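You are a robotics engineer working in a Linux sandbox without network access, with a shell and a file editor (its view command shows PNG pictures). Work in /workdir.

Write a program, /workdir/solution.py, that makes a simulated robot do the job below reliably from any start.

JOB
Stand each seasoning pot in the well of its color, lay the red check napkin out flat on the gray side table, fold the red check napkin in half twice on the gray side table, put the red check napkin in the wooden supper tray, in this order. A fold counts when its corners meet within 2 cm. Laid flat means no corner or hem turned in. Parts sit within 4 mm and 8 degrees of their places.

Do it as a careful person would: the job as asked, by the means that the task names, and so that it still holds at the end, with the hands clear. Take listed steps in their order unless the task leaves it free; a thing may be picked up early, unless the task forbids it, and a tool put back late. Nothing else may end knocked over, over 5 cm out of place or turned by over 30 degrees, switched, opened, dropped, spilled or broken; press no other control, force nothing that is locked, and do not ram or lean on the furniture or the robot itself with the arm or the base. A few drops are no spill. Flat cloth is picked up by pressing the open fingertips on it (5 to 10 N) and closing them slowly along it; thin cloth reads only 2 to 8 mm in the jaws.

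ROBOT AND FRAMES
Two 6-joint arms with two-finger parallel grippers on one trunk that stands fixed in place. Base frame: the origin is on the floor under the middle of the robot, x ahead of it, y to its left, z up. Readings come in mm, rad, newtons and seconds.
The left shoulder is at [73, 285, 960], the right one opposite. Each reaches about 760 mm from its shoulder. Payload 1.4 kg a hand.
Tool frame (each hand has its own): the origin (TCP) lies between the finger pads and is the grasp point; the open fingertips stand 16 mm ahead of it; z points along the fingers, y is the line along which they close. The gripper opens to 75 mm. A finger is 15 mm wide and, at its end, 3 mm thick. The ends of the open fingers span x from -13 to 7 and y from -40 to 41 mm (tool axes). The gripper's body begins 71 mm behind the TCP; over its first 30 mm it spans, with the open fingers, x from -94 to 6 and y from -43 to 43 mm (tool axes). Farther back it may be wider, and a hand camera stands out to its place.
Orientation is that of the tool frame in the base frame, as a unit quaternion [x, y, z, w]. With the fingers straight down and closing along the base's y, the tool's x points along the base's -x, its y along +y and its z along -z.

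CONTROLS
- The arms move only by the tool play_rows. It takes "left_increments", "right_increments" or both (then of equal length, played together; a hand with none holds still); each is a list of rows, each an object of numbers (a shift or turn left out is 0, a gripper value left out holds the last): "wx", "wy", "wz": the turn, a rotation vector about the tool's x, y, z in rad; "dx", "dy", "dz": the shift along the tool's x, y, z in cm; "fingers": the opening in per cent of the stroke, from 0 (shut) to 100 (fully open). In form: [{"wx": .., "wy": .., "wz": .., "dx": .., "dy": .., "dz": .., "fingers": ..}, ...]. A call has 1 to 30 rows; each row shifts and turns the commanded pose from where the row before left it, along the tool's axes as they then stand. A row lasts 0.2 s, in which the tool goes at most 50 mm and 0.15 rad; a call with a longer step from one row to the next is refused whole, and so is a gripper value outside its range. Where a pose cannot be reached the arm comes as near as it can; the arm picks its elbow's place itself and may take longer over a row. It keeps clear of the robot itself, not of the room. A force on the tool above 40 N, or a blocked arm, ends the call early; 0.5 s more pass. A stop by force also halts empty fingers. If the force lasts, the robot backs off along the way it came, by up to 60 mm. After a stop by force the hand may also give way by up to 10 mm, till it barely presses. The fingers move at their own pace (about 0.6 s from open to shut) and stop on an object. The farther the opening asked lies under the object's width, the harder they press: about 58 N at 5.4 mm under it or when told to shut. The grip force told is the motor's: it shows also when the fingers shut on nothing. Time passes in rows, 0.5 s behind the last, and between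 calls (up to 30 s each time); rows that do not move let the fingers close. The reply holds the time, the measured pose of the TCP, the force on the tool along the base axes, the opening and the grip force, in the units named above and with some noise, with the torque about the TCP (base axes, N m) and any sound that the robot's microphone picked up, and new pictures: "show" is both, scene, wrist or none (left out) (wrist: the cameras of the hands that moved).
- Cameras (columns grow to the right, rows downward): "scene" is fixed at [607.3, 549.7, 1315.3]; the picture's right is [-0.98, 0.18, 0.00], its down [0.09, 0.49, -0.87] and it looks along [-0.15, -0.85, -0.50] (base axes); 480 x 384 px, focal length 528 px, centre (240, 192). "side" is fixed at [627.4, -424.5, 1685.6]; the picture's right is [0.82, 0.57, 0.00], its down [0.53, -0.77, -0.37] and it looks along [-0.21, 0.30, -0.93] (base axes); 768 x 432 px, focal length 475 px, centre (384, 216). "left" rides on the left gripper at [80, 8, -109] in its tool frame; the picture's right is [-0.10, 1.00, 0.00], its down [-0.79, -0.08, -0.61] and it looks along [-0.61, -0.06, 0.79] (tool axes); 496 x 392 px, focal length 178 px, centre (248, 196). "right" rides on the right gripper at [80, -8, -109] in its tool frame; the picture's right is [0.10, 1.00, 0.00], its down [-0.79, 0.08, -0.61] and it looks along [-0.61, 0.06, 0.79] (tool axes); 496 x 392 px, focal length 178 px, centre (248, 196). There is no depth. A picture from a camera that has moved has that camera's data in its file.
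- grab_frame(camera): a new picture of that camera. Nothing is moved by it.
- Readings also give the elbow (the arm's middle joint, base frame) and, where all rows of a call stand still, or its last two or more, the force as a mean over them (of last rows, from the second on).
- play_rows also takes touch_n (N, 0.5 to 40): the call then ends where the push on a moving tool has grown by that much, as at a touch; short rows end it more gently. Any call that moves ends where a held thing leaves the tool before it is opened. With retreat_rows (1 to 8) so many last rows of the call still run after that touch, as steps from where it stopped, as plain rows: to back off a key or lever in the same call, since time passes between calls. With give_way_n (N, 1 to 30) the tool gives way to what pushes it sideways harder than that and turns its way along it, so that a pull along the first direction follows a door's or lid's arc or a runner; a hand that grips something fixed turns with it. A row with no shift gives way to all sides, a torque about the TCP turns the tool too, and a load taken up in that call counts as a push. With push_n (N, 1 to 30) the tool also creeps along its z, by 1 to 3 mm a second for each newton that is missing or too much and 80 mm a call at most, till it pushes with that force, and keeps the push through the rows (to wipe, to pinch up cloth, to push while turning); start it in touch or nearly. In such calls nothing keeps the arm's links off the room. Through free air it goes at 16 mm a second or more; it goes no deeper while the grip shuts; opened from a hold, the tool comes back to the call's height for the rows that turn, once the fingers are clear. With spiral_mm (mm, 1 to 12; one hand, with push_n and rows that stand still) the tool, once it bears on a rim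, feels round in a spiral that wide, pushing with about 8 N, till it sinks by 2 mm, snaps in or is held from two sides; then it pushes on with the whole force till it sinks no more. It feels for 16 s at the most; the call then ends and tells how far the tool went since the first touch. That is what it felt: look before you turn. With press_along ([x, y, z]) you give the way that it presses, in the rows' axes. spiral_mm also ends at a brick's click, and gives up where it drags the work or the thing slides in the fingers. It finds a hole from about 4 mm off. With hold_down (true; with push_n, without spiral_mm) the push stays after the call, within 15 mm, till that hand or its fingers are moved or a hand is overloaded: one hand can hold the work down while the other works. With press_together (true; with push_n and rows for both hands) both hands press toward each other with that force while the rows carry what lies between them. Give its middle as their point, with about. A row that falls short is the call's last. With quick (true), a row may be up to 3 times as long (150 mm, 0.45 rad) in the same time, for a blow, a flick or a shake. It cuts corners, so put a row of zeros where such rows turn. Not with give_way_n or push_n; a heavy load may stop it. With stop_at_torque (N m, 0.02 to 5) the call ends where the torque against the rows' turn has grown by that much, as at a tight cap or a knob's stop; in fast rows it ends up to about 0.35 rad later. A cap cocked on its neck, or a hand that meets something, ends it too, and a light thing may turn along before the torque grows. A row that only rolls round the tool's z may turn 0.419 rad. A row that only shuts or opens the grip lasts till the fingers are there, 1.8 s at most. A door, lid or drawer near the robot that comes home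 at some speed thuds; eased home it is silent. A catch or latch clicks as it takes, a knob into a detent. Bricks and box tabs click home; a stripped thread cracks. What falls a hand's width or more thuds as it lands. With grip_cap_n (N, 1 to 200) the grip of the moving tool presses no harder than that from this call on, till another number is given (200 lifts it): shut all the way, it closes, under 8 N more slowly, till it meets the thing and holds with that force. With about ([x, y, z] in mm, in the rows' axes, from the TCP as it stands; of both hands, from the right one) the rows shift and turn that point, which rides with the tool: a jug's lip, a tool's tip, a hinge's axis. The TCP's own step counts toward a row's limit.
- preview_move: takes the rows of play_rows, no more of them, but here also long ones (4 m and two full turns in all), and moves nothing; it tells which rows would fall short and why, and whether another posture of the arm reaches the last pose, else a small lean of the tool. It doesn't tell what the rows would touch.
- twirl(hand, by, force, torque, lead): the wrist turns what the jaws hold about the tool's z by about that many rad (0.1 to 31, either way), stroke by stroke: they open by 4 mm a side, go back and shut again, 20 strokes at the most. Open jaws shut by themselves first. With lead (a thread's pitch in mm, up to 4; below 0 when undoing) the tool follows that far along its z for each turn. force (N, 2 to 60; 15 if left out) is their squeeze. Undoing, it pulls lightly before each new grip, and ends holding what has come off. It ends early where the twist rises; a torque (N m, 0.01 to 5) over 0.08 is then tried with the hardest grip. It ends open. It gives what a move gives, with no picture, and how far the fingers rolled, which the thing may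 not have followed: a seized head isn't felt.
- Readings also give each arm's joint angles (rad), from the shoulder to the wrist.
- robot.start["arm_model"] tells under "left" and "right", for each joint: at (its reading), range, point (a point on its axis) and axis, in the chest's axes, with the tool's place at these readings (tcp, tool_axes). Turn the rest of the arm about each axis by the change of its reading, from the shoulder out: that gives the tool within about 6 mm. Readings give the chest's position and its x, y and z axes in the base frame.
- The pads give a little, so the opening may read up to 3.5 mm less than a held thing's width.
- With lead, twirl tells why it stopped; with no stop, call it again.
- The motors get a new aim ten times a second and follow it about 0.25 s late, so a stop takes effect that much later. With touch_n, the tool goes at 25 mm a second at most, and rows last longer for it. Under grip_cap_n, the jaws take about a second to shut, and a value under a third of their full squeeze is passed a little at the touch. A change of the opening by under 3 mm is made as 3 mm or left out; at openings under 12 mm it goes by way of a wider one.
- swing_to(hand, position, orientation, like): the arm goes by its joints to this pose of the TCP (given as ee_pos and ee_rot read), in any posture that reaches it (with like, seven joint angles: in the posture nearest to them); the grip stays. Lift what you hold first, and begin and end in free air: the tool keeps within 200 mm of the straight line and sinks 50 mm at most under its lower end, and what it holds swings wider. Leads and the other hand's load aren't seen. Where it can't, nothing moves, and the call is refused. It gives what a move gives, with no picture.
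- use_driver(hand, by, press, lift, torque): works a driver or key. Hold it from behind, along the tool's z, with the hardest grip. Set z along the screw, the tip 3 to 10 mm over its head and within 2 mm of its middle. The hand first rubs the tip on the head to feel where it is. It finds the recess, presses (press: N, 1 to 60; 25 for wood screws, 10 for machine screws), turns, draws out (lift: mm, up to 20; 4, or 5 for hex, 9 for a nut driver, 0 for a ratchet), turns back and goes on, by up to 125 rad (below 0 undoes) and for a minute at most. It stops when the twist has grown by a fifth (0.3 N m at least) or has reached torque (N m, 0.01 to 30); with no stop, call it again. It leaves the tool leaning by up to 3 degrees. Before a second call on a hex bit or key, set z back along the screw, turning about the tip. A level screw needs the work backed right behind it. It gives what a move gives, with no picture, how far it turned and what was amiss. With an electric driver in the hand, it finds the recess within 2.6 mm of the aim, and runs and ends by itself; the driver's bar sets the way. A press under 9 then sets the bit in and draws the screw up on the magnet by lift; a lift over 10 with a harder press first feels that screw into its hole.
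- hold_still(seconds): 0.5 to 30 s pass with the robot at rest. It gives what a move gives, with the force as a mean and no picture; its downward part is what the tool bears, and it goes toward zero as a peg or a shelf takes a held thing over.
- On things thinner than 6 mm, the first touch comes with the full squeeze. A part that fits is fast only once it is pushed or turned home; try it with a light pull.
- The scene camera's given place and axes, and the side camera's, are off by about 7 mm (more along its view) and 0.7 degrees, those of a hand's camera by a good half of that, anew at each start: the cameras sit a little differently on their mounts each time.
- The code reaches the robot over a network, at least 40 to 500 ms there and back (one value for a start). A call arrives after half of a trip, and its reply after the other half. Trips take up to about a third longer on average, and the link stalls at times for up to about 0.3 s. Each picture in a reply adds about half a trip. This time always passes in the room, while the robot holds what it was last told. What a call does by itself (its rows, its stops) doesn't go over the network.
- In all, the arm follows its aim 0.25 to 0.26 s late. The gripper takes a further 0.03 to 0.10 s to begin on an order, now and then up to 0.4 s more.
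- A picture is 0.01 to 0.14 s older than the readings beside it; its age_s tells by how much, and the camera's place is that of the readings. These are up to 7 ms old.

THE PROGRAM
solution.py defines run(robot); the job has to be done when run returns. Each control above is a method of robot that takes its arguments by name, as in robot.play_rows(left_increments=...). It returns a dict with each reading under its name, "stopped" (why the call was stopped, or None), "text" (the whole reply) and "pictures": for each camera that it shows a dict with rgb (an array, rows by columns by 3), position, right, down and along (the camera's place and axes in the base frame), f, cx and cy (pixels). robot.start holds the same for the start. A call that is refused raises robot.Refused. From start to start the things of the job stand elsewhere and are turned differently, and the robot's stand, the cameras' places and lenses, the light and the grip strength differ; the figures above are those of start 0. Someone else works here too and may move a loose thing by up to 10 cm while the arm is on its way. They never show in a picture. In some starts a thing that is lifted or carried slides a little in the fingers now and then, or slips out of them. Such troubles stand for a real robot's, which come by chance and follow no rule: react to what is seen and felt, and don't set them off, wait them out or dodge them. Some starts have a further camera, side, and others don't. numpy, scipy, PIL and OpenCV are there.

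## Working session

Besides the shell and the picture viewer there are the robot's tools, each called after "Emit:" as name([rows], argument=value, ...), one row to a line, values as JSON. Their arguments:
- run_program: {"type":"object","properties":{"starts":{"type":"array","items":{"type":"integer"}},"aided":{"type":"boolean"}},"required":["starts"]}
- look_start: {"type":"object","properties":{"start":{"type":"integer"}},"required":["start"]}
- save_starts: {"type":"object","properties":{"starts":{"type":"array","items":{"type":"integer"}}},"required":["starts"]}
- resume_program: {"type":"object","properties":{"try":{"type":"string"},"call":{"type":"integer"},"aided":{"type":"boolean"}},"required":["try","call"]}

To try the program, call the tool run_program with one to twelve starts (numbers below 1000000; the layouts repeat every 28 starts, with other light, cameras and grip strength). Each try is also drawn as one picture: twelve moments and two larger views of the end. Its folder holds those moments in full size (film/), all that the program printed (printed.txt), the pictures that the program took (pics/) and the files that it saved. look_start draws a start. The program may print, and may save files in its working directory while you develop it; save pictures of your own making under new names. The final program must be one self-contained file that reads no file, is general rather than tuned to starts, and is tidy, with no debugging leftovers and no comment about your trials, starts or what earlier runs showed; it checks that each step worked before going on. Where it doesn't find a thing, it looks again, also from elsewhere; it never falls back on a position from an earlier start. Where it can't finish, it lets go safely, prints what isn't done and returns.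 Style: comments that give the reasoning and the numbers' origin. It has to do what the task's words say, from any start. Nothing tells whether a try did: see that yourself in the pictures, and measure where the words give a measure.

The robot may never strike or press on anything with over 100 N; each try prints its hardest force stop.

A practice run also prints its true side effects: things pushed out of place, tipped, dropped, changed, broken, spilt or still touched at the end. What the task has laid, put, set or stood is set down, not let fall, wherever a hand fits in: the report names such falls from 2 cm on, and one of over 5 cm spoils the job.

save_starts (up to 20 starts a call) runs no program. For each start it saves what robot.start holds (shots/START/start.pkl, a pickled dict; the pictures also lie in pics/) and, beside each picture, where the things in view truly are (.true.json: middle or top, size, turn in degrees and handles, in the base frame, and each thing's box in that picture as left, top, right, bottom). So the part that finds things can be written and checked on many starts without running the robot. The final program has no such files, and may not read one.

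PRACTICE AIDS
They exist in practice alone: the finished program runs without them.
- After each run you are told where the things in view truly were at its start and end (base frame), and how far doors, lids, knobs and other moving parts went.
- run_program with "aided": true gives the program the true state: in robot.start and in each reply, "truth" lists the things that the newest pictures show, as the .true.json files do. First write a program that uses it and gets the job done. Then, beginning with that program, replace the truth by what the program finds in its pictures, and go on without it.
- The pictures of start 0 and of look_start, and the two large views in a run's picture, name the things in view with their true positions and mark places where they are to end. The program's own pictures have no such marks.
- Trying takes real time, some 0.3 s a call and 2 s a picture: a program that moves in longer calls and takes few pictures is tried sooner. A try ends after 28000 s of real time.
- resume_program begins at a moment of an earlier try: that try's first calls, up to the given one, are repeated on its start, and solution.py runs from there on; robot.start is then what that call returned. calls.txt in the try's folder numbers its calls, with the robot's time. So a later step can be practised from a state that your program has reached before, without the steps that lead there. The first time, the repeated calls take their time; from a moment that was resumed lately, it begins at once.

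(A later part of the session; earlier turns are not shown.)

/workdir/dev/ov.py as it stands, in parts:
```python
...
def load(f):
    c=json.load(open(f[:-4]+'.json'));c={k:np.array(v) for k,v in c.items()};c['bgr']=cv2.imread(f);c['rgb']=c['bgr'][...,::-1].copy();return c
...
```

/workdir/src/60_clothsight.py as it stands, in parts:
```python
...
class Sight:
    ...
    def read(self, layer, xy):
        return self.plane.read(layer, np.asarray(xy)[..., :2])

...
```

```bash
cd /workdir; for s in 125 131 130 129; do echo == $s; awk '/STATE flat/{f=1} f' runs/119_start$s/log.txt | grep -vE "slide \[|lag|plans|pressed|options|errors|close" | awk '/OP scoopSheet/{p=1} p{print} /^NAP/{p=0}' | cut -c1-220 | tail -32; done | head -120
```

```text
== 125
OP scoopSheet [[-274.0, 436.0], [-276.0, 191.0]] (19, (-28, 0), [(-90, 39), (90, 28)])
   low w 70.0 70.0 tips [-235.   437.     2.2] [-240.8  190.5    2.5] [[-271, 169, -6], [-269, 451, 13], [25, 454, 1], [11, 173, 19]]
   shut w 1.8 1.8 tips [-248.3  437.1    7.6] [-254.3  191.2    8. ] [[-263, 170, 27], [-259, 447, 32], [22, 453, 1], [8, 172, 19]]
   apex w 1.8 1.8 tips [-231.7  438.2  142.1] [-232.7  191.7  141.2] [[-230, 170, 162], [-231, 436, 172], [-83, 457, 1], [-94, 181, 19]]
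   far left [-85.8 437.4 743. ] 0.022099168468908272
   far right [-85.9 197.3 743. ] 0.03427307369681306
   over w 1.8 1.8 tips [-122.9  435.4   31. ] [-123.7  189.    29.4] [[-112, 164, 46], [-109, 437, 61], [-84, 457, 1], [-94, 181, 19]]
   down w 1.8 1.8 tips [-118.6  435.1    8.8] [-119.7  189.2    9.5] [[-107, 166, 28], [-103, 434, 39], [-84, 457, 1], [-94, 182, 20]]
NAP op27 view 189 [[-94, 166, 753], [-82, 448, 741], [-86, 457, 741], [-89, 178, 754]] 0.51 754.0 sides [13, 283, 10, 279] t 1676.4 real 1892 call 0
OP scoopSheet [[-278.0, 431.0], [-277.0, 326.0]] (45, (-28, 0), [(-90, 39), (90, 51)])
   low w 69.7 69.7 tips [-237.6  430.4    2.4] [-244.6  326.     1.6] [[20, 431, 12], [-270, 449, -4], [-266, 446, -15], [11, 437, 12]]
   shut w 2.2 2.0 tips [-251.2  429.8    8.6] [-256.1  326.9    9. ] [[20, 431, 12], [-260, 447, 28], [-247, 447, 4], [11, 437, 12]]
   apex w 2.2 2.0 tips [-232.5  428.7  141.6] [-231.9  325.9  140.6] [[-84, 458, 12], [-233, 440, 166], [-233, 442, 140], [-93, 462, 12]]
   far left [-82.  435.7 743. ] 0.07833495175403576
   far right [-85.2 342.5 743. ] 0.03996596045209459
   over w 2.4 2.0 tips [-125.   439.8   30.9] [-128.1  337.8   30.7] [[-84, 458, 12], [-115, 450, 55], [-124, 453, 32], [-93, 462, 12]]
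   down w 2.4 2.0 tips [-120.7  440.9    9.1] [-123.3  337.6    9.4] [[-84, 457, 13], [-110, 451, 34], [-119, 454, 11], [-93, 462, 13]]
NAP op30 view 209 [[-86, 458, 751], [-96, 457, 759], [-109, 457, 763], [-94, 463, 752]] 0.26 763.0 sides [9, 13, 14, 20] t 1859.8 real 2099 call 0
== 131
OP scoopSheet [[-274.0, 439.0], [-275.0, 188.0]] (25, (-28, 0), [(-90, 39), (90, 28)])
   low w 69.9 69.9 tips [-231.4  439.5    2.3] [-239.3  187.6    1.9] [[24, 156, 6], [-266, 171, 12], [-266, 455, -2], [25, 441, 13]]
   shut w 1.6 1.8 tips [-243.5  437.3    9.2] [-250.7  188.1    8.5] [[22, 155, 7], [-244, 177, 35], [-252, 448, 29], [25, 441, 13]]
   apex w 1.6 1.8 tips [-231.   436.9  142.4] [-232.5  188.7  140.8] [[-78, 159, 6], [-216, 175, 160], [-230, 442, 165], [-79, 443, 13]]
   far left [-75.5 432.4 743. ] 0.02977802986125398
   far right [-80.1 181.6 743. ] 0.008377053631954684
   over w 1.6 1.8 tips [-111.4  426.5   30.6] [-117.   178.7   29.8] [[-78, 159, 6], [-97, 162, 41], [-101, 436, 52], [-79, 443, 13]]
   down w 1.6 1.8 tips [-109.7  427.1   10. ] [-112.7  178.6    9.8] [[-79, 159, 7], [-94, 161, 21], [-100, 436, 32], [-76, 440, 15]]
NAP op21 view 176 [[-80, 159, 744], [-87, 159, 743], [-74, 440, 754], [-77, 441, 755]] 0.48 758.0 sides [282, 7, 282, 3] t 1721.6 real 2082 call 0
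OP scoopSheet [[-278.0, 390.0], [-275.0, 294.0]] (45, (-28, 0), [(-90, 44), (90, 51)])
   low w 69.9 69.9 tips [-241.9  389.6    3. ] [-239.9  294.     3.3] [[18, 419, 2], [19, 413, 2], [-269, 403, 1], [-270, 391, 8]]
   shut w 2.3 2.1 tips [-254.3  388.6   10.8] [-250.1  295.    11.3] [[17, 419, 2], [18, 413, 2], [-261, 402, 29], [-259, 386, 24]]
   apex w 2.3 2.1 tips [-233.5  389.   143.6] [-232.6  295.1  140.9] [[-81, 420, 2], [-80, 414, 2], [-231, 397, 165], [-232, 382, 159]]
   far left [-76.6 395.3 743. ] 0.06090103136590469
   far right [-72.5 299.7 743. ] 0.07500498497918769
   over w 2.3 2.1 tips [-120.   394.3   31.4] [-114.3  300.3   30.2] [[-81, 420, 2], [-80, 414, 2], [-108, 407, 49], [-111, 391, 47]]
   down w 2.3 2.1 tips [-115.7  393.3    9.3] [-112.7  302.3   10.6] [[-81, 420, 1], [-80, 414, 1], [-105, 407, 29], [-104, 391, 25]]
NAP op24 view 196 [[-83, 420, 743], [-81, 415, 742], [-85, 412, 753], [-90, 398, 747]] 0.26 764.0 sides [23, 5, 12, 16] t 1904.0 real 2262 call 0
== 130
OP scoopSheet [[-277.0, 475.0], [-274.0, 228.0]] (33, (-28, 0), [(-90, 44), (90, 28)])
   low w 69.8 70.1 tips [-238.7  474.9    1.8] [-239.2  227.6    1.8] [[-268, 495, -7], [-267, 204, -11], [16, 203, 6], [22, 480, 1]]
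   shut w 1.8 1.6 tips [-252.3  473.9    7.3] [-251.6  227.5    8.2] [[-245, 491, 0], [-261, 211, 28], [16, 203, 6], [21, 482, 1]]
   apex w 1.8 1.6 tips [-231.9  472.8  143.1] [-231.8  227.1  142. ] [[-230, 488, 141], [-230, 209, 163], [-76, 209, 6], [-68, 484, 1]]
   far left [-68.  462.5 743. ] 0.03635143241149285
   far right [-77.  229.6 743. ] 0.034136066812569366
   over w 1.8 1.6 tips [-106.2  462.2   29.8] [-113.5  220.3   29.6] [[-104, 477, 30], [-103, 202, 50], [-76, 209, 6], [-68, 484, 1]]
   down w 1.8 1.6 tips [-102.   463.8   10.1] [-110.   217.6    9.4] [[-101, 477, 11], [-99, 199, 29], [-77, 208, 9], [-68, 484, 1]]
NAP op4 view 69 [[-90, 479, 757], [-86, 198, 749], [-79, 208, 748], [-70, 484, 741]] 0.49 757.0 sides [26, 281, 12, 276] t 591.8 real 693 call 0
OP scoopSheet [[-279.0, 427.0], [-277.0, 324.0]] (67, (-21, 0), [(-90, 41), (90, 41)])
   low w 70.1 69.9 tips [-240.5  427.7   -1.6] [-241.1  323.8   -1.5] [[-277, 443, 8], [15, 437, 8], [10, 444, 1], [-274, 445, -19]]
   shut w 1.9 2.2 tips [-256.8  426.6    6.5] [-253.3  325.8    9.6] [[-262, 438, 31], [13, 439, 8], [9, 445, 1], [-280, 441, -8]]
   apex w 1.9 2.2 tips [-231.9  425.2  140.7] [-232.2  326.8  139.5] [[-230, 425, 167], [-85, 450, 8], [-90, 455, 1], [-241, 307, 67]]
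   far left [-81.1 426.7 743. ] 0.1253113265350968
   far right [-78.5 327.3 743. ] 0.0846690222310432
   over w 1.9 2.2 tips [-123.2  425.4   30.7] [-120.6  328.4   29.1] [[-118, 430, 57], [-85, 450, 8], [-90, 455, 1], [-191, 304, 6]]
   down w 1.9 2.2 tips [-119.6  426.1    9. ] [-118.2  328.3   10.2] [[-114, 431, 36], [-85, 450, 9], [-90, 455, 1], [-194, 301, 5]]
NAP op7 view 89 [[-92, 437, 742], [-88, 450, 748], [-92, 455, 741], [-197, 302, 746]] 0.26 768.0 sides [171, 15, 9, 186] t 811.5 real 939 call 0
== 129
   shut w 0.0 2.7 tips [-257.   394.7    7.5] [-256.8  283.2   11.6] [[0, 427, 1], [0, 414, 2], [-259, 399, 6], [-281, 394, -19]]
OP undo
NAP op8 view 85 [[-4, 427, 741], [-4, 414, 742], [-281, 404, 729], [-282, 401, 718]] 0.48 755.0 sides [280, 13, 277, 11] t 754.5 real 860 call 0
OP scoopSheet [[-278.0, 399.0], [-280.0, 286.0]] (42, (-28, 0), [(-90, 39), (90, 51)])
   low w 69.7 70.0 tips [-244.1  398.7    1.9] [-244.9  286.1    2. ] [[0, 427, 1], [0, 414, 2], [-272, 405, -15], [-278, 401, -23]]
   shut w 1.7 0.0 tips [-257.6  398.2    9.1] [-259.1  286.8    7.3] [[-1, 428, 1], [-1, 415, 2], [-264, 408, 1], [-282, 401, -23]]
OP undo
NAP op10 view 93 [[-6, 428, 741], [-5, 415, 742], [-267, 409, 737], [-281, 402, 712]] 0.47 757.0 sides [278, 13, 262, 29] t 824.2 real 936 call 0
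OP scoopSheet [[-286.0, 403.0], [-281.0, 286.0]] (43, (-28, 0), [(-90, 44), (90, 44)])
   low w 70.0 69.4 tips [-251.7  402.5    3.4] [-248.7  286.1    2.6] [[-2, 428, 1], [-1, 415, 2], [-263, 409, -3], [-277, 402, -28]]
   shut w 1.4 0.0 tips [-264.2  400.9    9.6] [-261.9  285.4    9.2] [[-4, 429, 1], [-5, 418, 2], [-271, 408, 1], [-282, 402, -23]]
OP undo
NAP op12 view 101 [[-8, 429, 741], [-9, 418, 742], [-275, 404, 710], [-275, 402, 708]] 0.47 755.0 sides [270, 11, 268, 3] t 893.6 real 989 call 0
OP scoopSheet [[-283.0, 399.0], [-273.0, 282.0]] (40, (-28, 0), [(-90, 44), (90, 44)])
   low w 70.0 69.7 tips [-248.3  398.4    3.3] [-240.9  280.9    2.3] [[-4, 430, 1], [-5, 418, 2], [-269, 401, -28], [-268, 401, -28]]
   shut w 0.0 2.7 tips [-262.5  398.7    8. ] [-255.   281.4    8.3] [[-6, 428, 1], [-7, 417, 2], [-271, 397, -32], [-270, 398, -31]]
OP undo
NAP op15 view 113 [[-10, 428, 741], [-11, 417, 742], [-272, 403, 708], [-271, 404, 709]] 0.47 754.0 sides [264, 11, 264, 2] t 1024.4 real 1104 call 0
OP scoopSheet [[-283.0, 399.0], [-271.0, 281.0]] (39, (-28, 0), [(-90, 44), (90, 44)])
   low w 70.0 69.7 tips [-247.8  398.9    3.3] [-235.  281.    3.] [[-6, 428, 1], [-6, 417, 2], [-269, 401, -28], [-268, 401, -28]]
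   shut w 0.0 3.4 tips [-261.1  398.     8.4] [-247.4  283.7   10.2] [[-8, 424, 1], [-9, 413, 2], [-271, 388, -34], [-271, 389, -33]]
OP undo
NAP op18 view 125 [[-11, 424, 741], [-13, 413, 742], [-272, 391, 704], [-271, 392, 705]] 0.46 767.0 sides [264, 11, 263, 2] t 1157.2 real 1238 call 0
OP scoopSheet [[-277.0, 446.0], [-276.0, 325.0]] (44, (-28, 0), [(-90, 34), (90, 51)])
   low w 70.4 70.0 tips [-242.8  445.7    2.7] [-240.7  325.9    3.6] [[18, 439, 1], [16, 427, 2], [-274, 448, -5], [-274, 446, -6]]
   shut w 1.7 2.0 tips [-255.   445.     9.2] [-251.4  327.4   11.5] [[18, 439, 1], [15, 428, 2], [-254, 441, 13], [-253, 439, 10]]
   apex w 1.7 2.0 tips [-231.7  445.2  140.5] [-230.9  325.   140.5] [[-58, 446, 1], [-63, 439, 2], [-230, 440, 146], [-249, 340, 40]]
   far left [-60.8 430.2 743. ] 0.041243679308700716
   far right [-60.1 296.9 743. ] 0.13912014026400485
   over w 1.7 2.0 tips [-103.5  423.1   30.3] [-102.6  301.6   30.1] [[-58, 446, 1], [-63, 439, 2], [-97, 419, 36], [-197, 334, 26]]
   down w 1.7 2.0 tips [-101.   423.5   11. ] [-98.8 304.8  12.6] [[-58, 447, 1], [-62, 440, 2], [-95, 419, 16], [-192, 336, 24]]
NAP op23 view 153 [[-62, 447, 741], [-66, 440, 742], [-70, 415, 754], [-197, 335, 764]] 0.28 766.0 sides [177, 8, 28, 150] t 1507.3 real 1646 call 0
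```

```bash
cd /workdir; cat dev/mv.py dev/states.py dev/sights.py; ls runs/119_start128/views | tail -12; ls runs/119_start128
```

```text
# mv.py run:view[,view] ... : montage of saved views (cropped), 4 per row
import cv2,numpy as np,pickle,glob,sys,os
ims=[];S=float(os.environ.get('S',1));N=int(os.environ.get('N',4))
for a in sys.argv[1:]:
    r,vs=a.split(':'); r=glob.glob(f'/workdir/runs/{r}*')[0]; fs=sorted(glob.glob(r+'/views/*'))
    for v in vs.split(','):
        f=fs[int(v)-1 if int(v)>0 else int(v)]; d=pickle.load(open(f,'rb')); im=d['picture']['rgb'][...,::-1]
        im=im[20:320,78:418] if d['name'] in('left','right') else im[70:370,100:440]
        im=cv2.resize(np.ascontiguousarray(im),None,fx=S,fy=S,interpolation=cv2.INTER_CUBIC); cv2.putText(im,os.path.basename(r)[:3]+' '+os.path.basename(f)[:-4],(3,12),0,.45,(0,255,255)); ims.append(im)
while len(ims)%N and len(ims)>N: ims.append(0*ims[0])
cv2.imwrite('/workdir/v.png',np.vstack([np.hstack(ims[i:i+N]) for i in range(0,len(ims),N)]))
# usage: states.py run[,run] starts [scale] : orthophotos of all NAP-tagged hand views
from lib import *
import re,os
ims=[];lab=[];cols=0;rowsl=[]
pat=sys.argv[4] if len(sys.argv)>4 else '.'
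for s in sys.argv[2].split(','):
    d=f'/workdir/runs/{sys.argv[1]}_start{s}';row=[]
    for l in open(d+'/log.txt'):
        m=re.match(r'NAP (\S+) view (\d+)',l)
        if not m or not re.search(pat,m.group(1)): continue
        f=glob.glob(f'{d}/views/{int(m.group(2)):03d}_*.pkl')[0]
        if 'scene' in f or 'side' in f: continue
        n=int(m.group(2));vs=[load_view(g) for k in range(n-(3 if int(sys.argv[1])>41 else 2),n+1) for g in glob.glob(f'{d}/views/{k:03d}_[rl]*.pkl')]
        t=vs[0].d['tray'];res=1/float(sys.argv[3])
        X,Y=np.meshgrid(np.arange(t[0]+170,t[0]-290,-res),np.arange(t[1]+530,t[1]+100,-res),indexing='ij');Q=np.stack([X,Y,0*X+742],-1)
        w=np.array([(sample(v.free,v.project(Q))>.99)*(unit(v.camera[0]-Q)[...,2]+.01)/np.linalg.norm(v.camera[0]-Q,axis=2) for v in vs])
        I=np.array([sample(v.image,v.project(Q)) for v in vs]);im=np.take_along_axis(I,w.argmax(0)[None,...,None],0)[0]
        im=bgr(im*200/np.percentile(im[...,0],97)).copy()
        nn=vs[-1].truth.get('red check napkin')
        for i,c in enumerate(nn['own_corners'] if nn else []):
            u,v=int((t[1]+530-c[1])/res),int((t[0]+170-c[0]-3)/res);cv2.circle(im,(u,v),2,(0,255,0),-1);cv2.putText(im,str(i),(u+3,v),0,.4,(0,255,0))
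        row.append((im,f'{s} {m.group(1)}'))
    rowsl.append(row)
cols=max(map(len,rowsl))
if len(rowsl)==1 or cols<3:
    flat=[x for r in rowsl for x in r];mont([x[0] for x in flat],cols=min(len(flat),int(1700/flat[0][0].shape[1])),labels=[x[1] for x in flat])
else:
    for r in rowsl: r+=[(np.zeros_like(rowsl[0][0][0]),'')]*(cols-len(r))
    mont([x[0] for r in rowsl for x in r],cols=cols,labels=[x[1] for r in rowsl for x in r])
# sights(runs, pattern): yields (tag, Sight, truth, tray) of logged surveys
from lib import *
import os
def surveys(runs, pat='.', cond=lambda n: True):
    for d in sum([sorted(glob.glob(f'/workdir/runs/{r}*')) for r in runs], []):
        if not os.path.exists(d + '/log.txt'): continue
        for l in open(d + '/log.txt'):
            m = re.match(r'NAP (\S+) view (\d+)', l)
            if not m or not re.search(pat, m.group(1)): continue
            n = int(m.group(2)); fs = [g for k in range(n - 3, n + 1) for g in glob.glob(f'{d}/views/{k:03d}_[rl]*.pkl')]
            if len(fs) < 4 or 'left' not in fs[0] or any('left' in f for f in fs[1:]): continue
            last = load_view(fs[-1]); nn = last.truth.get('red check napkin')
            if not nn or not cond(nn): continue
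            vs = [load_view(f) for f in fs[:-1]] + [last]; t = last.d['tray']
            S = Sight(vs, place(t, [-310, 100, 0]), place(t, [WALLS[0], 520, 0]), CLOTH_Z - 1); S.tray = t; S.views = vs
            yield os.path.basename(d).replace('_start', '_') + ' ' + m.group(1), S, nn
098_left.pkl
099_right.pkl
100_left.pkl
101_right.pkl
102_right.pkl
103_right.pkl
104_left.pkl
105_right.pkl
106_right.pkl
107_right.pkl
108_right.pkl
109_right.pkl
cal.pkl
calls.txt
film
film.png
log.txt
pics
printed.txt
solution.py
views
```

```bash
cd /workdir; python3 - <<'E'
import cv2,numpy as np,pickle,glob
ims=[]
for r,vs in (('119_start127',(75,76,95,96)),('119_start131',(171,172,191,192))):
    for v in vs:
        f=glob.glob(f'runs/{r}/views/{v:03d}_*')[0]; d=pickle.load(open(f,'rb')); im=np.ascontiguousarray(d['picture']['rgb'][...,::-1]); cv2.putText(im,r[-3:]+f[-14:-4],(3,12),0,.45,(0,255,255)); ims.append(im)
cv2.imwrite('v.png',np.vstack([np.hstack(ims[i:i+4]) for i in (0,4)]))
E
```

```text
(no output)
```

View /workdir/v.png

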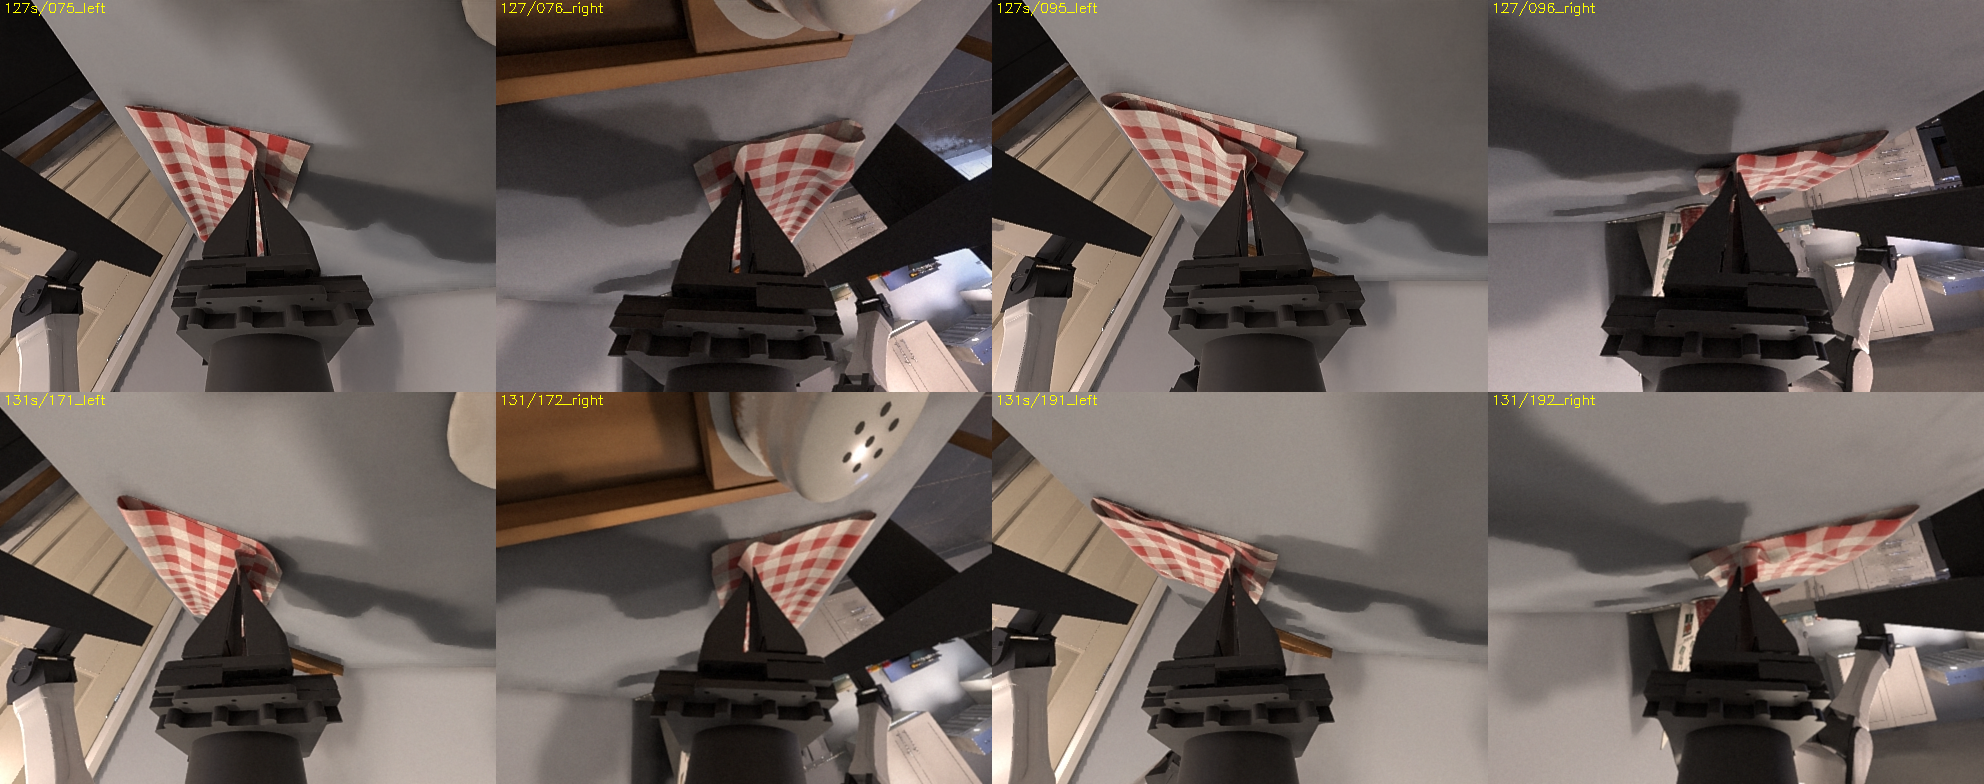

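```bash
cd /workdir; python3 - <<'E'
import cv2,numpy as np,pickle,glob
ims=[]
for r in ('119_start128','119_start131','119_start127'):
    fs=sorted(glob.glob(f'runs/{r}/views/*'))
    for f in (fs[-4],fs[-2],fs[-1]):
        d=pickle.load(open(f,'rb')); im=np.ascontiguousarray(d['picture']['rgb'][:300,40:456,::-1]); cv2.putText(im,r[-3:]+f[-14:-4],(3,12),0,.45,(0,255,255)); ims.append(cv2.resize(im,None,fx=1.3,fy=1.3,interpolation=cv2.INTER_CUBIC))
cv2.imwrite('v.png',np.vstack([np.hstack(ims[i:i+3]) for i in (0,3,6)]))
E
grep -A8 "OP tray" runs/119_start131/log.txt runs/119_start125/log.txt | cut -c1-250
```

```text
runs/119_start131/log.txt:OP tray -42.32552597009576 279.23052902350304 -12.613298975138886 (16, [(78, 20), (78, 23), (40, 21), (15, 21), (0, 32), (0, 32), (0, 32), (-5, 21), (-5, 19), (-7, 27)])
runs/119_start131/log.txt-   pressed right [-44.6 279.7] (78, 20) [ 1.3 -0.2 -0. ] tilts [-0.2] [0.02, 0.13, 0.01]
runs/119_start131/log.txt-   w 1.6
runs/119_start131/log.txt-   pinched w 74.8 1.6 tips [-324.3  752.7  245.4] [-44.1 281.4   4. ] [[-151, 371, 2], [-146, 372, 2], [-145, 369, 9], [-135, 351, 6]]
runs/119_start131/log.txt-   in w 74.8 1.4 tips [-324.3  752.7  245.4] [ 28.2 -64.8  14.4] [[-45, 159, 2], [-38, 158, 1], [107, 84, 9], [64, 45, 9]]
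runs/119_start131/log.txt-NAP tray view 201 [[-47, 159, 742], [-41, 158, 741], [106, 85, 748], [62, 50, 749]] 0.35 778.0 sides [154, 6, 164, 56] t 1971.9 real 2366 call 0
--
runs/119_start125/log.txt:OP tray -37.74969436551672 263.98716246144744 -51.66166341625989 (10, [(38, 20), (38, 23), (45, 37), (20, 32), (0, 28), (0, 28), (0, 32), (0, 32), (-5, 19), (-5, 19)])
runs/119_start125/log.txt-   pressed right [-38.4 263.4] (38, 21) [0.2 0.3 0.8] tilts [-0.1] [0.16, 0.08, 0.05]
runs/119_start125/log.txt-   w 2.2
runs/119_start125/log.txt-   pinched w 74.8 2.2 tips [-328.1  701.7  242.9] [-34.9 265.9   4.2] [[-169, 319, 12], [-159, 312, 19], [-154, 294, 18], [-169, 313, 12]]
runs/119_start125/log.txt-   in w 74.8 2.2 tips [-328.1  701.7  242.9] [ 24.3 -68.1  13.6] [[-34, 80, 20], [-29, 66, 23], [-39, 46, 20], [-36, 79, 19]]
runs/119_start125/log.txt-NAP tray view 214 [[-37, 81, 759], [-32, 68, 763], [-42, 48, 761], [-39, 80, 759]] 0.25 780.0 sides [2, 14, 22, 32] t 1928.6 real 2199 call 0
```

View /workdir/v.png

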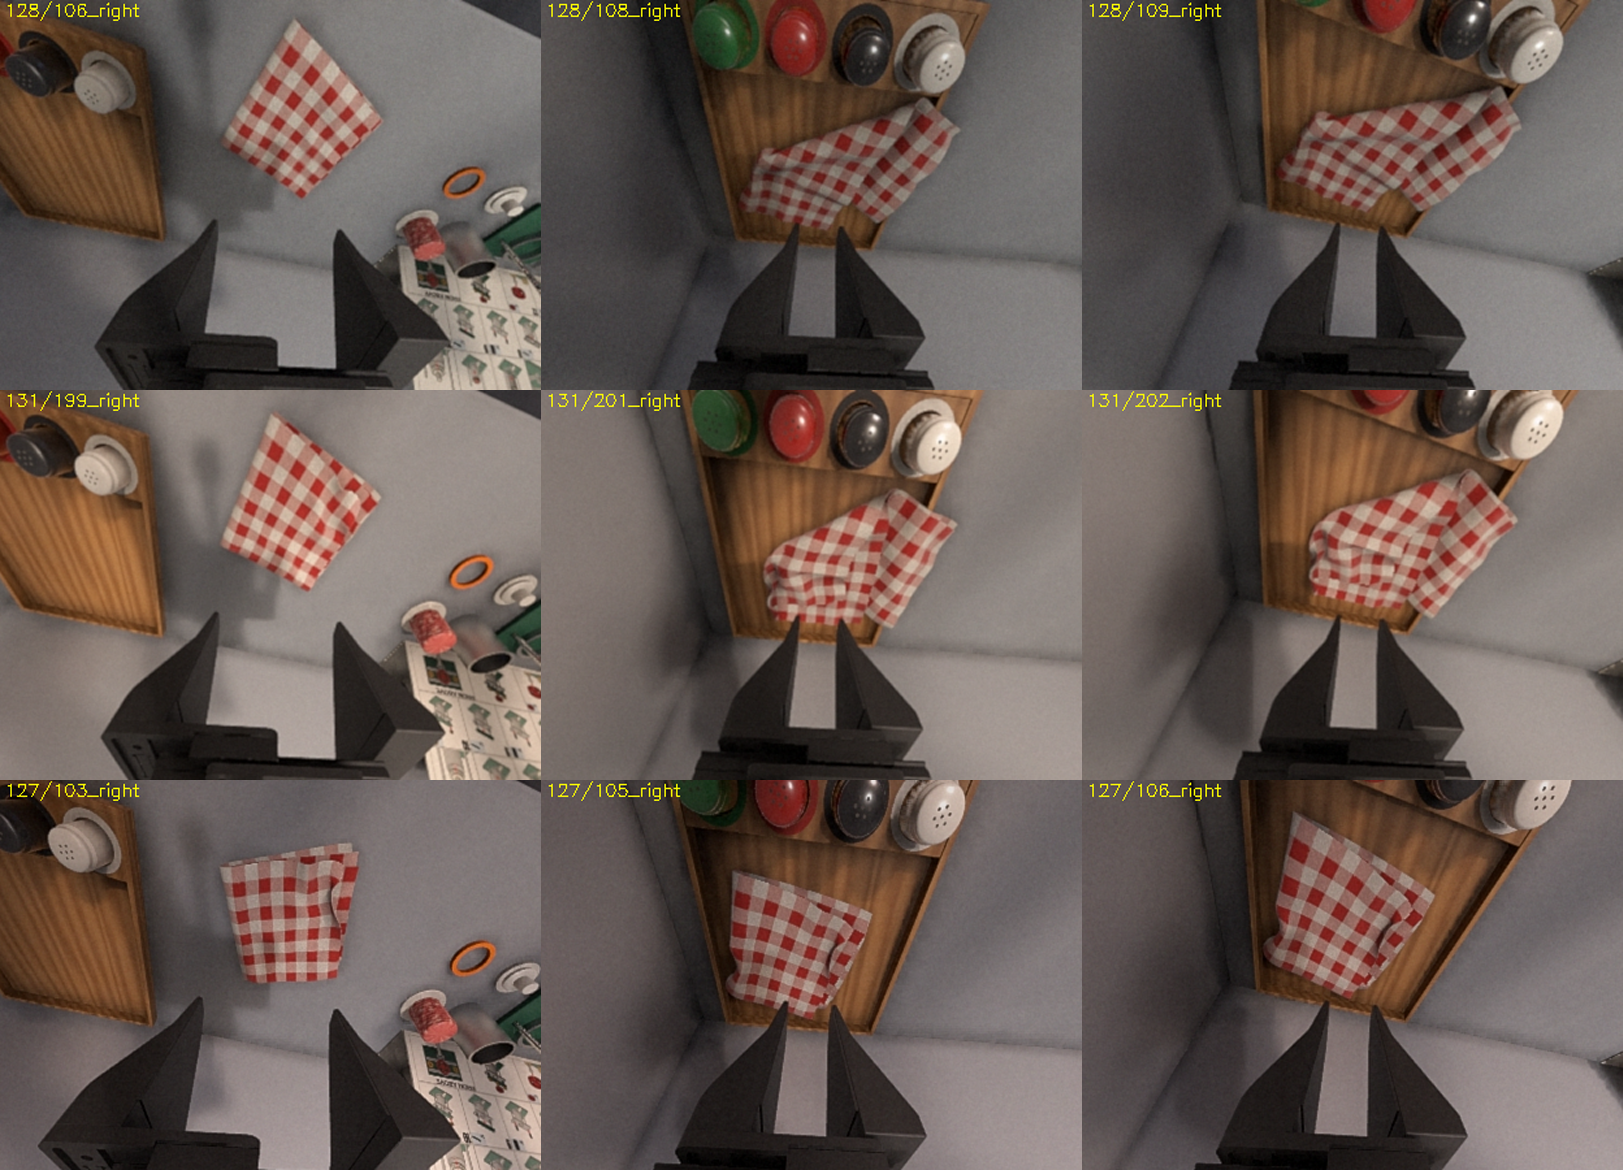

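```bash
cd /workdir; for s in 124 126 129 133 134 137 132; do echo == $s; grep -B9 "OP undo" runs/119_start$s/log.txt | grep -E "STATE|OP scoop|low w|shut w|close|caught" | head -12 | cut -c1-200; done; python3 - <<'E'
import json
t=json.load(open('/workdir/shots/0/pics/000_left.true.json'))
print([ (x.get('name'),x.get('size'),x.get('top'),x.get('centre')) for x in (t if isinstance(t,list) else t['things'])])
E
```

```text
== 124
STATE open 0.74 [177, 37, 32]
OP scoopHem [[-282.0, 423.0], [-273.0, 178.0]] (58, (-28, 0), [(-90, 39), (90, 28)])
   close left [-1.4 -5.8] 0.09
   close right [0.8 1.8] 0.14
   low w 70.0 70.0 tips [-248.8  422.9    2.1] [-236.4  178.3    2.6] [[-281, 443, -8], [-80, 418, 6], [-93, 134, 7], [-218, 180, 3]]
   shut w 0.0 0.0 tips [-260.9  423.5    7.4] [-250.3  177.9    7.5] [[-280, 444, -9], [-80, 418, 6], [-93, 134, 7], [-218, 180, 3]]
STATE open 0.72 [177, 42, 30]
OP scoopHem [[-276.0, 451.0], [-274.0, 208.0]] (52, (-28, 0), [(-90, 39), (90, 28)])
   close left [-0.6 -7.8] 0.16
   close right [1.7 0.7] 0.12
   low w 70.0 69.7 tips [-241.8  452.2    2. ] [-237.2  208.3    1.8] [[-271, 473, -7], [-95, 426, 7], [-84, 170, 2], [-264, 183, -8]]
   shut w 0.0 2.0 tips [-256.1  450.9    7.6] [-250.8  208.3    8.6] [[-273, 471, -9], [-95, 426, 7], [-84, 170, 2], [-252, 191, 3]]
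== 126
STATE open 0.84 [318]
OP scoopHem [[-278.0, 445.0], [-273.0, 192.0]] (65, (-28, 0), [(-90, 44), (90, 28)])
   close left [2.5 0. ] 0.21
   close right [-2.5 -2. ] 0.25
   low w 69.9 69.9 tips [-240.6  443.8    1.8] [-237.9  192.3    3. ] [[18, 451, 4], [-267, 462, -10], [-230, 187, 1], [-74, 207, 1]]
   shut w 0.0 2.0 tips [-253.4  443.9    8.7] [-248.9  194.     8. ] [[16, 451, 4], [-258, 454, -12], [-239, 189, 0], [-79, 205, 1]]
STATE strip 24.515301344262525 [166]
OP scoopSheet [[-274.0, 425.0], [-274.0, 327.0]] (49, (-28, 0), [(-90, 44), (90, 44)])
   close left [ 3.5 -4.5] 0.19
   close right [-2.3 -1.7] 0.15
   low w 69.9 69.9 tips [-235.7  424.8    2.1] [-241.4  326.2    1.5] [[-264, 441, -33], [0, 438, 12], [10, 437, 16], [-269, 443, -15]]
   shut w 0.0 0.0 tips [-249.8  424.8    7.2] [-256.6  326.9    6.8] [[-272, 443, -29], [0, 439, 12], [10, 437, 16], [-275, 446, -7]]
== 129
STATE strip 12.041594578792296 [189]
OP scoopSheet [[-280.0, 396.0], [-277.0, 282.0]] (41, (-28, 0), [(-90, 44), (90, 44)])
   close left [-0.2 -8.8] 0.18
   close right [-2.2  5.8] 0.22
   low w 70.0 70.0 tips [-244.   395.2    2.8] [-245.3  281.     2.3] [[6, 432, 1], [6, 420, 2], [-273, 399, -8], [-279, 400, -18]]
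   shut w 0.0 2.7 tips [-257.   394.7    7.5] [-256.8  283.2   11.6] [[0, 427, 1], [0, 414, 2], [-259, 399, 6], [-281, 394, -19]]
STATE strip 13.038404810405298 [183]
OP scoopSheet [[-278.0, 399.0], [-280.0, 286.0]] (42, (-28, 0), [(-90, 39), (90, 51)])
   close left [ -0.5 -10. ] 0.13
   close right [-2.2  6.2] 0.29
   low w 69.7 70.0 tips [-244.1  398.7    1.9] [-244.9  286.1    2. ] [[0, 427, 1], [0, 414, 2], [-272, 405, -15], [-278, 401, -23]]
   shut w 1.7 0.0 tips [-257.6  398.2    9.1] [-259.1  286.8    7.3] [[-1, 428, 1], [-1, 415, 2], [-264, 408, 1], [-282, 401, -23]]
== 133
STATE strip 23.173260452512935 [163]
OP scoopSheet [[-284.0, 437.0], [-285.0, 335.0]] (77, (-21, 0), [(-90, 41), (90, 41)])
   close left [ 3.5 -5. ] 0.19
   close right [-0.8  1. ] 0.13
   low w 69.6 70.0 tips [-246.2  437.3   -2.2] [-251.6  335.5   -0.9] [[-269, 447, -20], [8, 451, 1], [13, 439, 3], [-267, 449, 3]]
   shut w 1.7 0.0 tips [-262.8  435.9    8.3] [-269.1  336.     7.3] [[-258, 450, 6], [8, 451, 1], [13, 439, 3], [-264, 434, 23]]
STATE strip 16.15549442140351 [162]
OP scoopSheet [[-282.0, 437.0], [-283.0, 333.0]] (72, (-21, 0), [(-90, 41), (90, 41)])
   close left [ 4. -4.] 0.3
   close right [-1.8  0. ] 0.1
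   low w 69.6 69.6 tips [-246.6  436.2   -1.3] [-250.8  332.4   -2.5] [[-262, 452, -13], [8, 451, 1], [13, 439, 1], [-263, 450, 3]]
   shut w 0.0 0.0 tips [-262.8  435.7    8.7] [-267.3  332.3    6.4] [[-260, 454, -14], [8, 451, 1], [13, 439, 1], [-263, 449, 0]]
== 134
STATE open 0.98 [358]
OP scoopHem [[-278.0, 446.0], [-271.0, 225.0]] (54, (-28, 0), [(-90, 39), (90, 28)])
   close left [ 2.5 -2.5] 0.07
   close right [0.5 1.5] 0.06
   low w 69.8 70.0 tips [-240.2  445.5    1.9] [-236.7  224.9    2.6] [[-269, 497, -14], [-267, 204, 0], [19, 203, 1], [9, 487, 1]]
   shut w 0.0 1.9 tips [-253.8  445.2    5.5] [-248.9  224.9    7.9] [[-271, 498, -15], [-254, 213, 26], [5, 193, 1], [8, 482, 1]]
== 137
STATE open 0.56 [118, 60, 6]
OP scoopHem [[-271.0, 430.0], [-272.0, 201.0]] (143, (-28, 0), [(-90, 30), (90, 28)])
   close left [ 6.5 -7.5] 0.13
   close right [ 4.4 -1.8] 0.12
   low w 69.9 69.6 tips [-229.7  430.3    2.3] [-232.8  201.2    3.4] [[-264, 187, -16], [-148, 209, 21], [-115, 405, 9], [-261, 441, -12]]
   shut w 0.0 2.2 tips [-244.1  429.7    7.2] [-246.4  201.9    7.6] [[-256, 197, 0], [-155, 209, 23], [-115, 405, 9], [-267, 447, -5]]
== 132
OP scoopHem [[-274.0, 464.0], [-279.0, 296.0]] (58, (-28, 0), [(-90, 34), (90, 39)])
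   close left [ -0.5 -12. ] 0.1
   close right [4.4 5.7] 0.29
   low w 69.6 69.6 tips [-239.1  464.5    2.4] [-249.8  296.    36.8] [[-30, 416, 1], [-264, 480, -13], [-280, 211, -10], [-55, 307, 8]]
OP caught
[('white seasoning pot', [34.0, 34.0, 57.0], None, [400.0, -352.0, 768.0]), ('black seasoning pot', [34.0, 34.0, 57.0], None, [431.0, -206.0, 768.0]), ('red seasoning pot', [34.0, 34.0, 57.0], None, [360.0, -457.0, 768.0]), ('green seasoning pot', [34.0, 34.0, 57.0], None, [460.0, -122.0, 768.0]), ('red check napkin', None, None, [564.0, -43.0, 760.0]), ('gray side table', [1200.0, 410.0], [535.0, 65.0, 740.0], None), ('wooden supper tray', [212.0, 218.0], [607.0, -380.0, 745.0], None), ('piston ring', [50.0, 50.0, 8.0], None, [470.0, 170.0, 744.0]), ('hand wheel', [56.0, 56.0, 14.0], None, [397.0, 285.0, 747.0]), ('roll of ground lamb', [46.0, 46.0, 62.0], None, [560.0, 167.0, 777.0]), ('piston', [50.0, 50.0, 34.0], None, [475.0, 255.0, 757.0]), ('wooden supper tray', [228.0, 288.0, 24.0], None, [580.0, -380.0, 752.0]), ('small ceramic coaster', [68.0, 68.0, 6.0], None, [560.0, 167.0, 743.0]), ('stuffer barrel', [58.0, 58.0, 85.0], None, [560.0, 249.0, 782.0]), ('stuffing nozzle', [28.0, 56.0, 28.0], None, [400.0, 382.0, 750.0])]
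```

```bash
cd /workdir; python3 - <<'E'
import cv2,numpy as np,pickle,glob,re
ims=[]
for s,k in ((124,0),(124,1),(134,0),(126,0),(126,1),(129,0),(133,0),(137,0)):
    L=open(f'runs/119_start{s}/log.txt').read().split('\n')
    i=[j for j,l in enumerate(L) if l.startswith('OP undo')][k]
    n=[int(re.search(r'view (\d+)',l).group(1)) for l in L[:i] if l.startswith('NAP op')][-1]
    for v in (n+3,n+4):
        f=glob.glob(f'runs/119_start{s}/views/{v:03d}_*')[0]; d=pickle.load(open(f,'rb')); im=np.ascontiguousarray(d['picture']['rgb'][90:250,128:368,::-1]); im=cv2.resize(im,None,fx=2,fy=2,interpolation=cv2.INTER_CUBIC);cv2.putText(im,str(s)+f[-14:-4],(3,12),0,.45,(0,255,255)); ims.append(im)
cv2.imwrite('v.png',np.vstack([np.hstack(ims[i:i+4]) for i in range(0,16,4)]))
E
```

```text
(no output)
```

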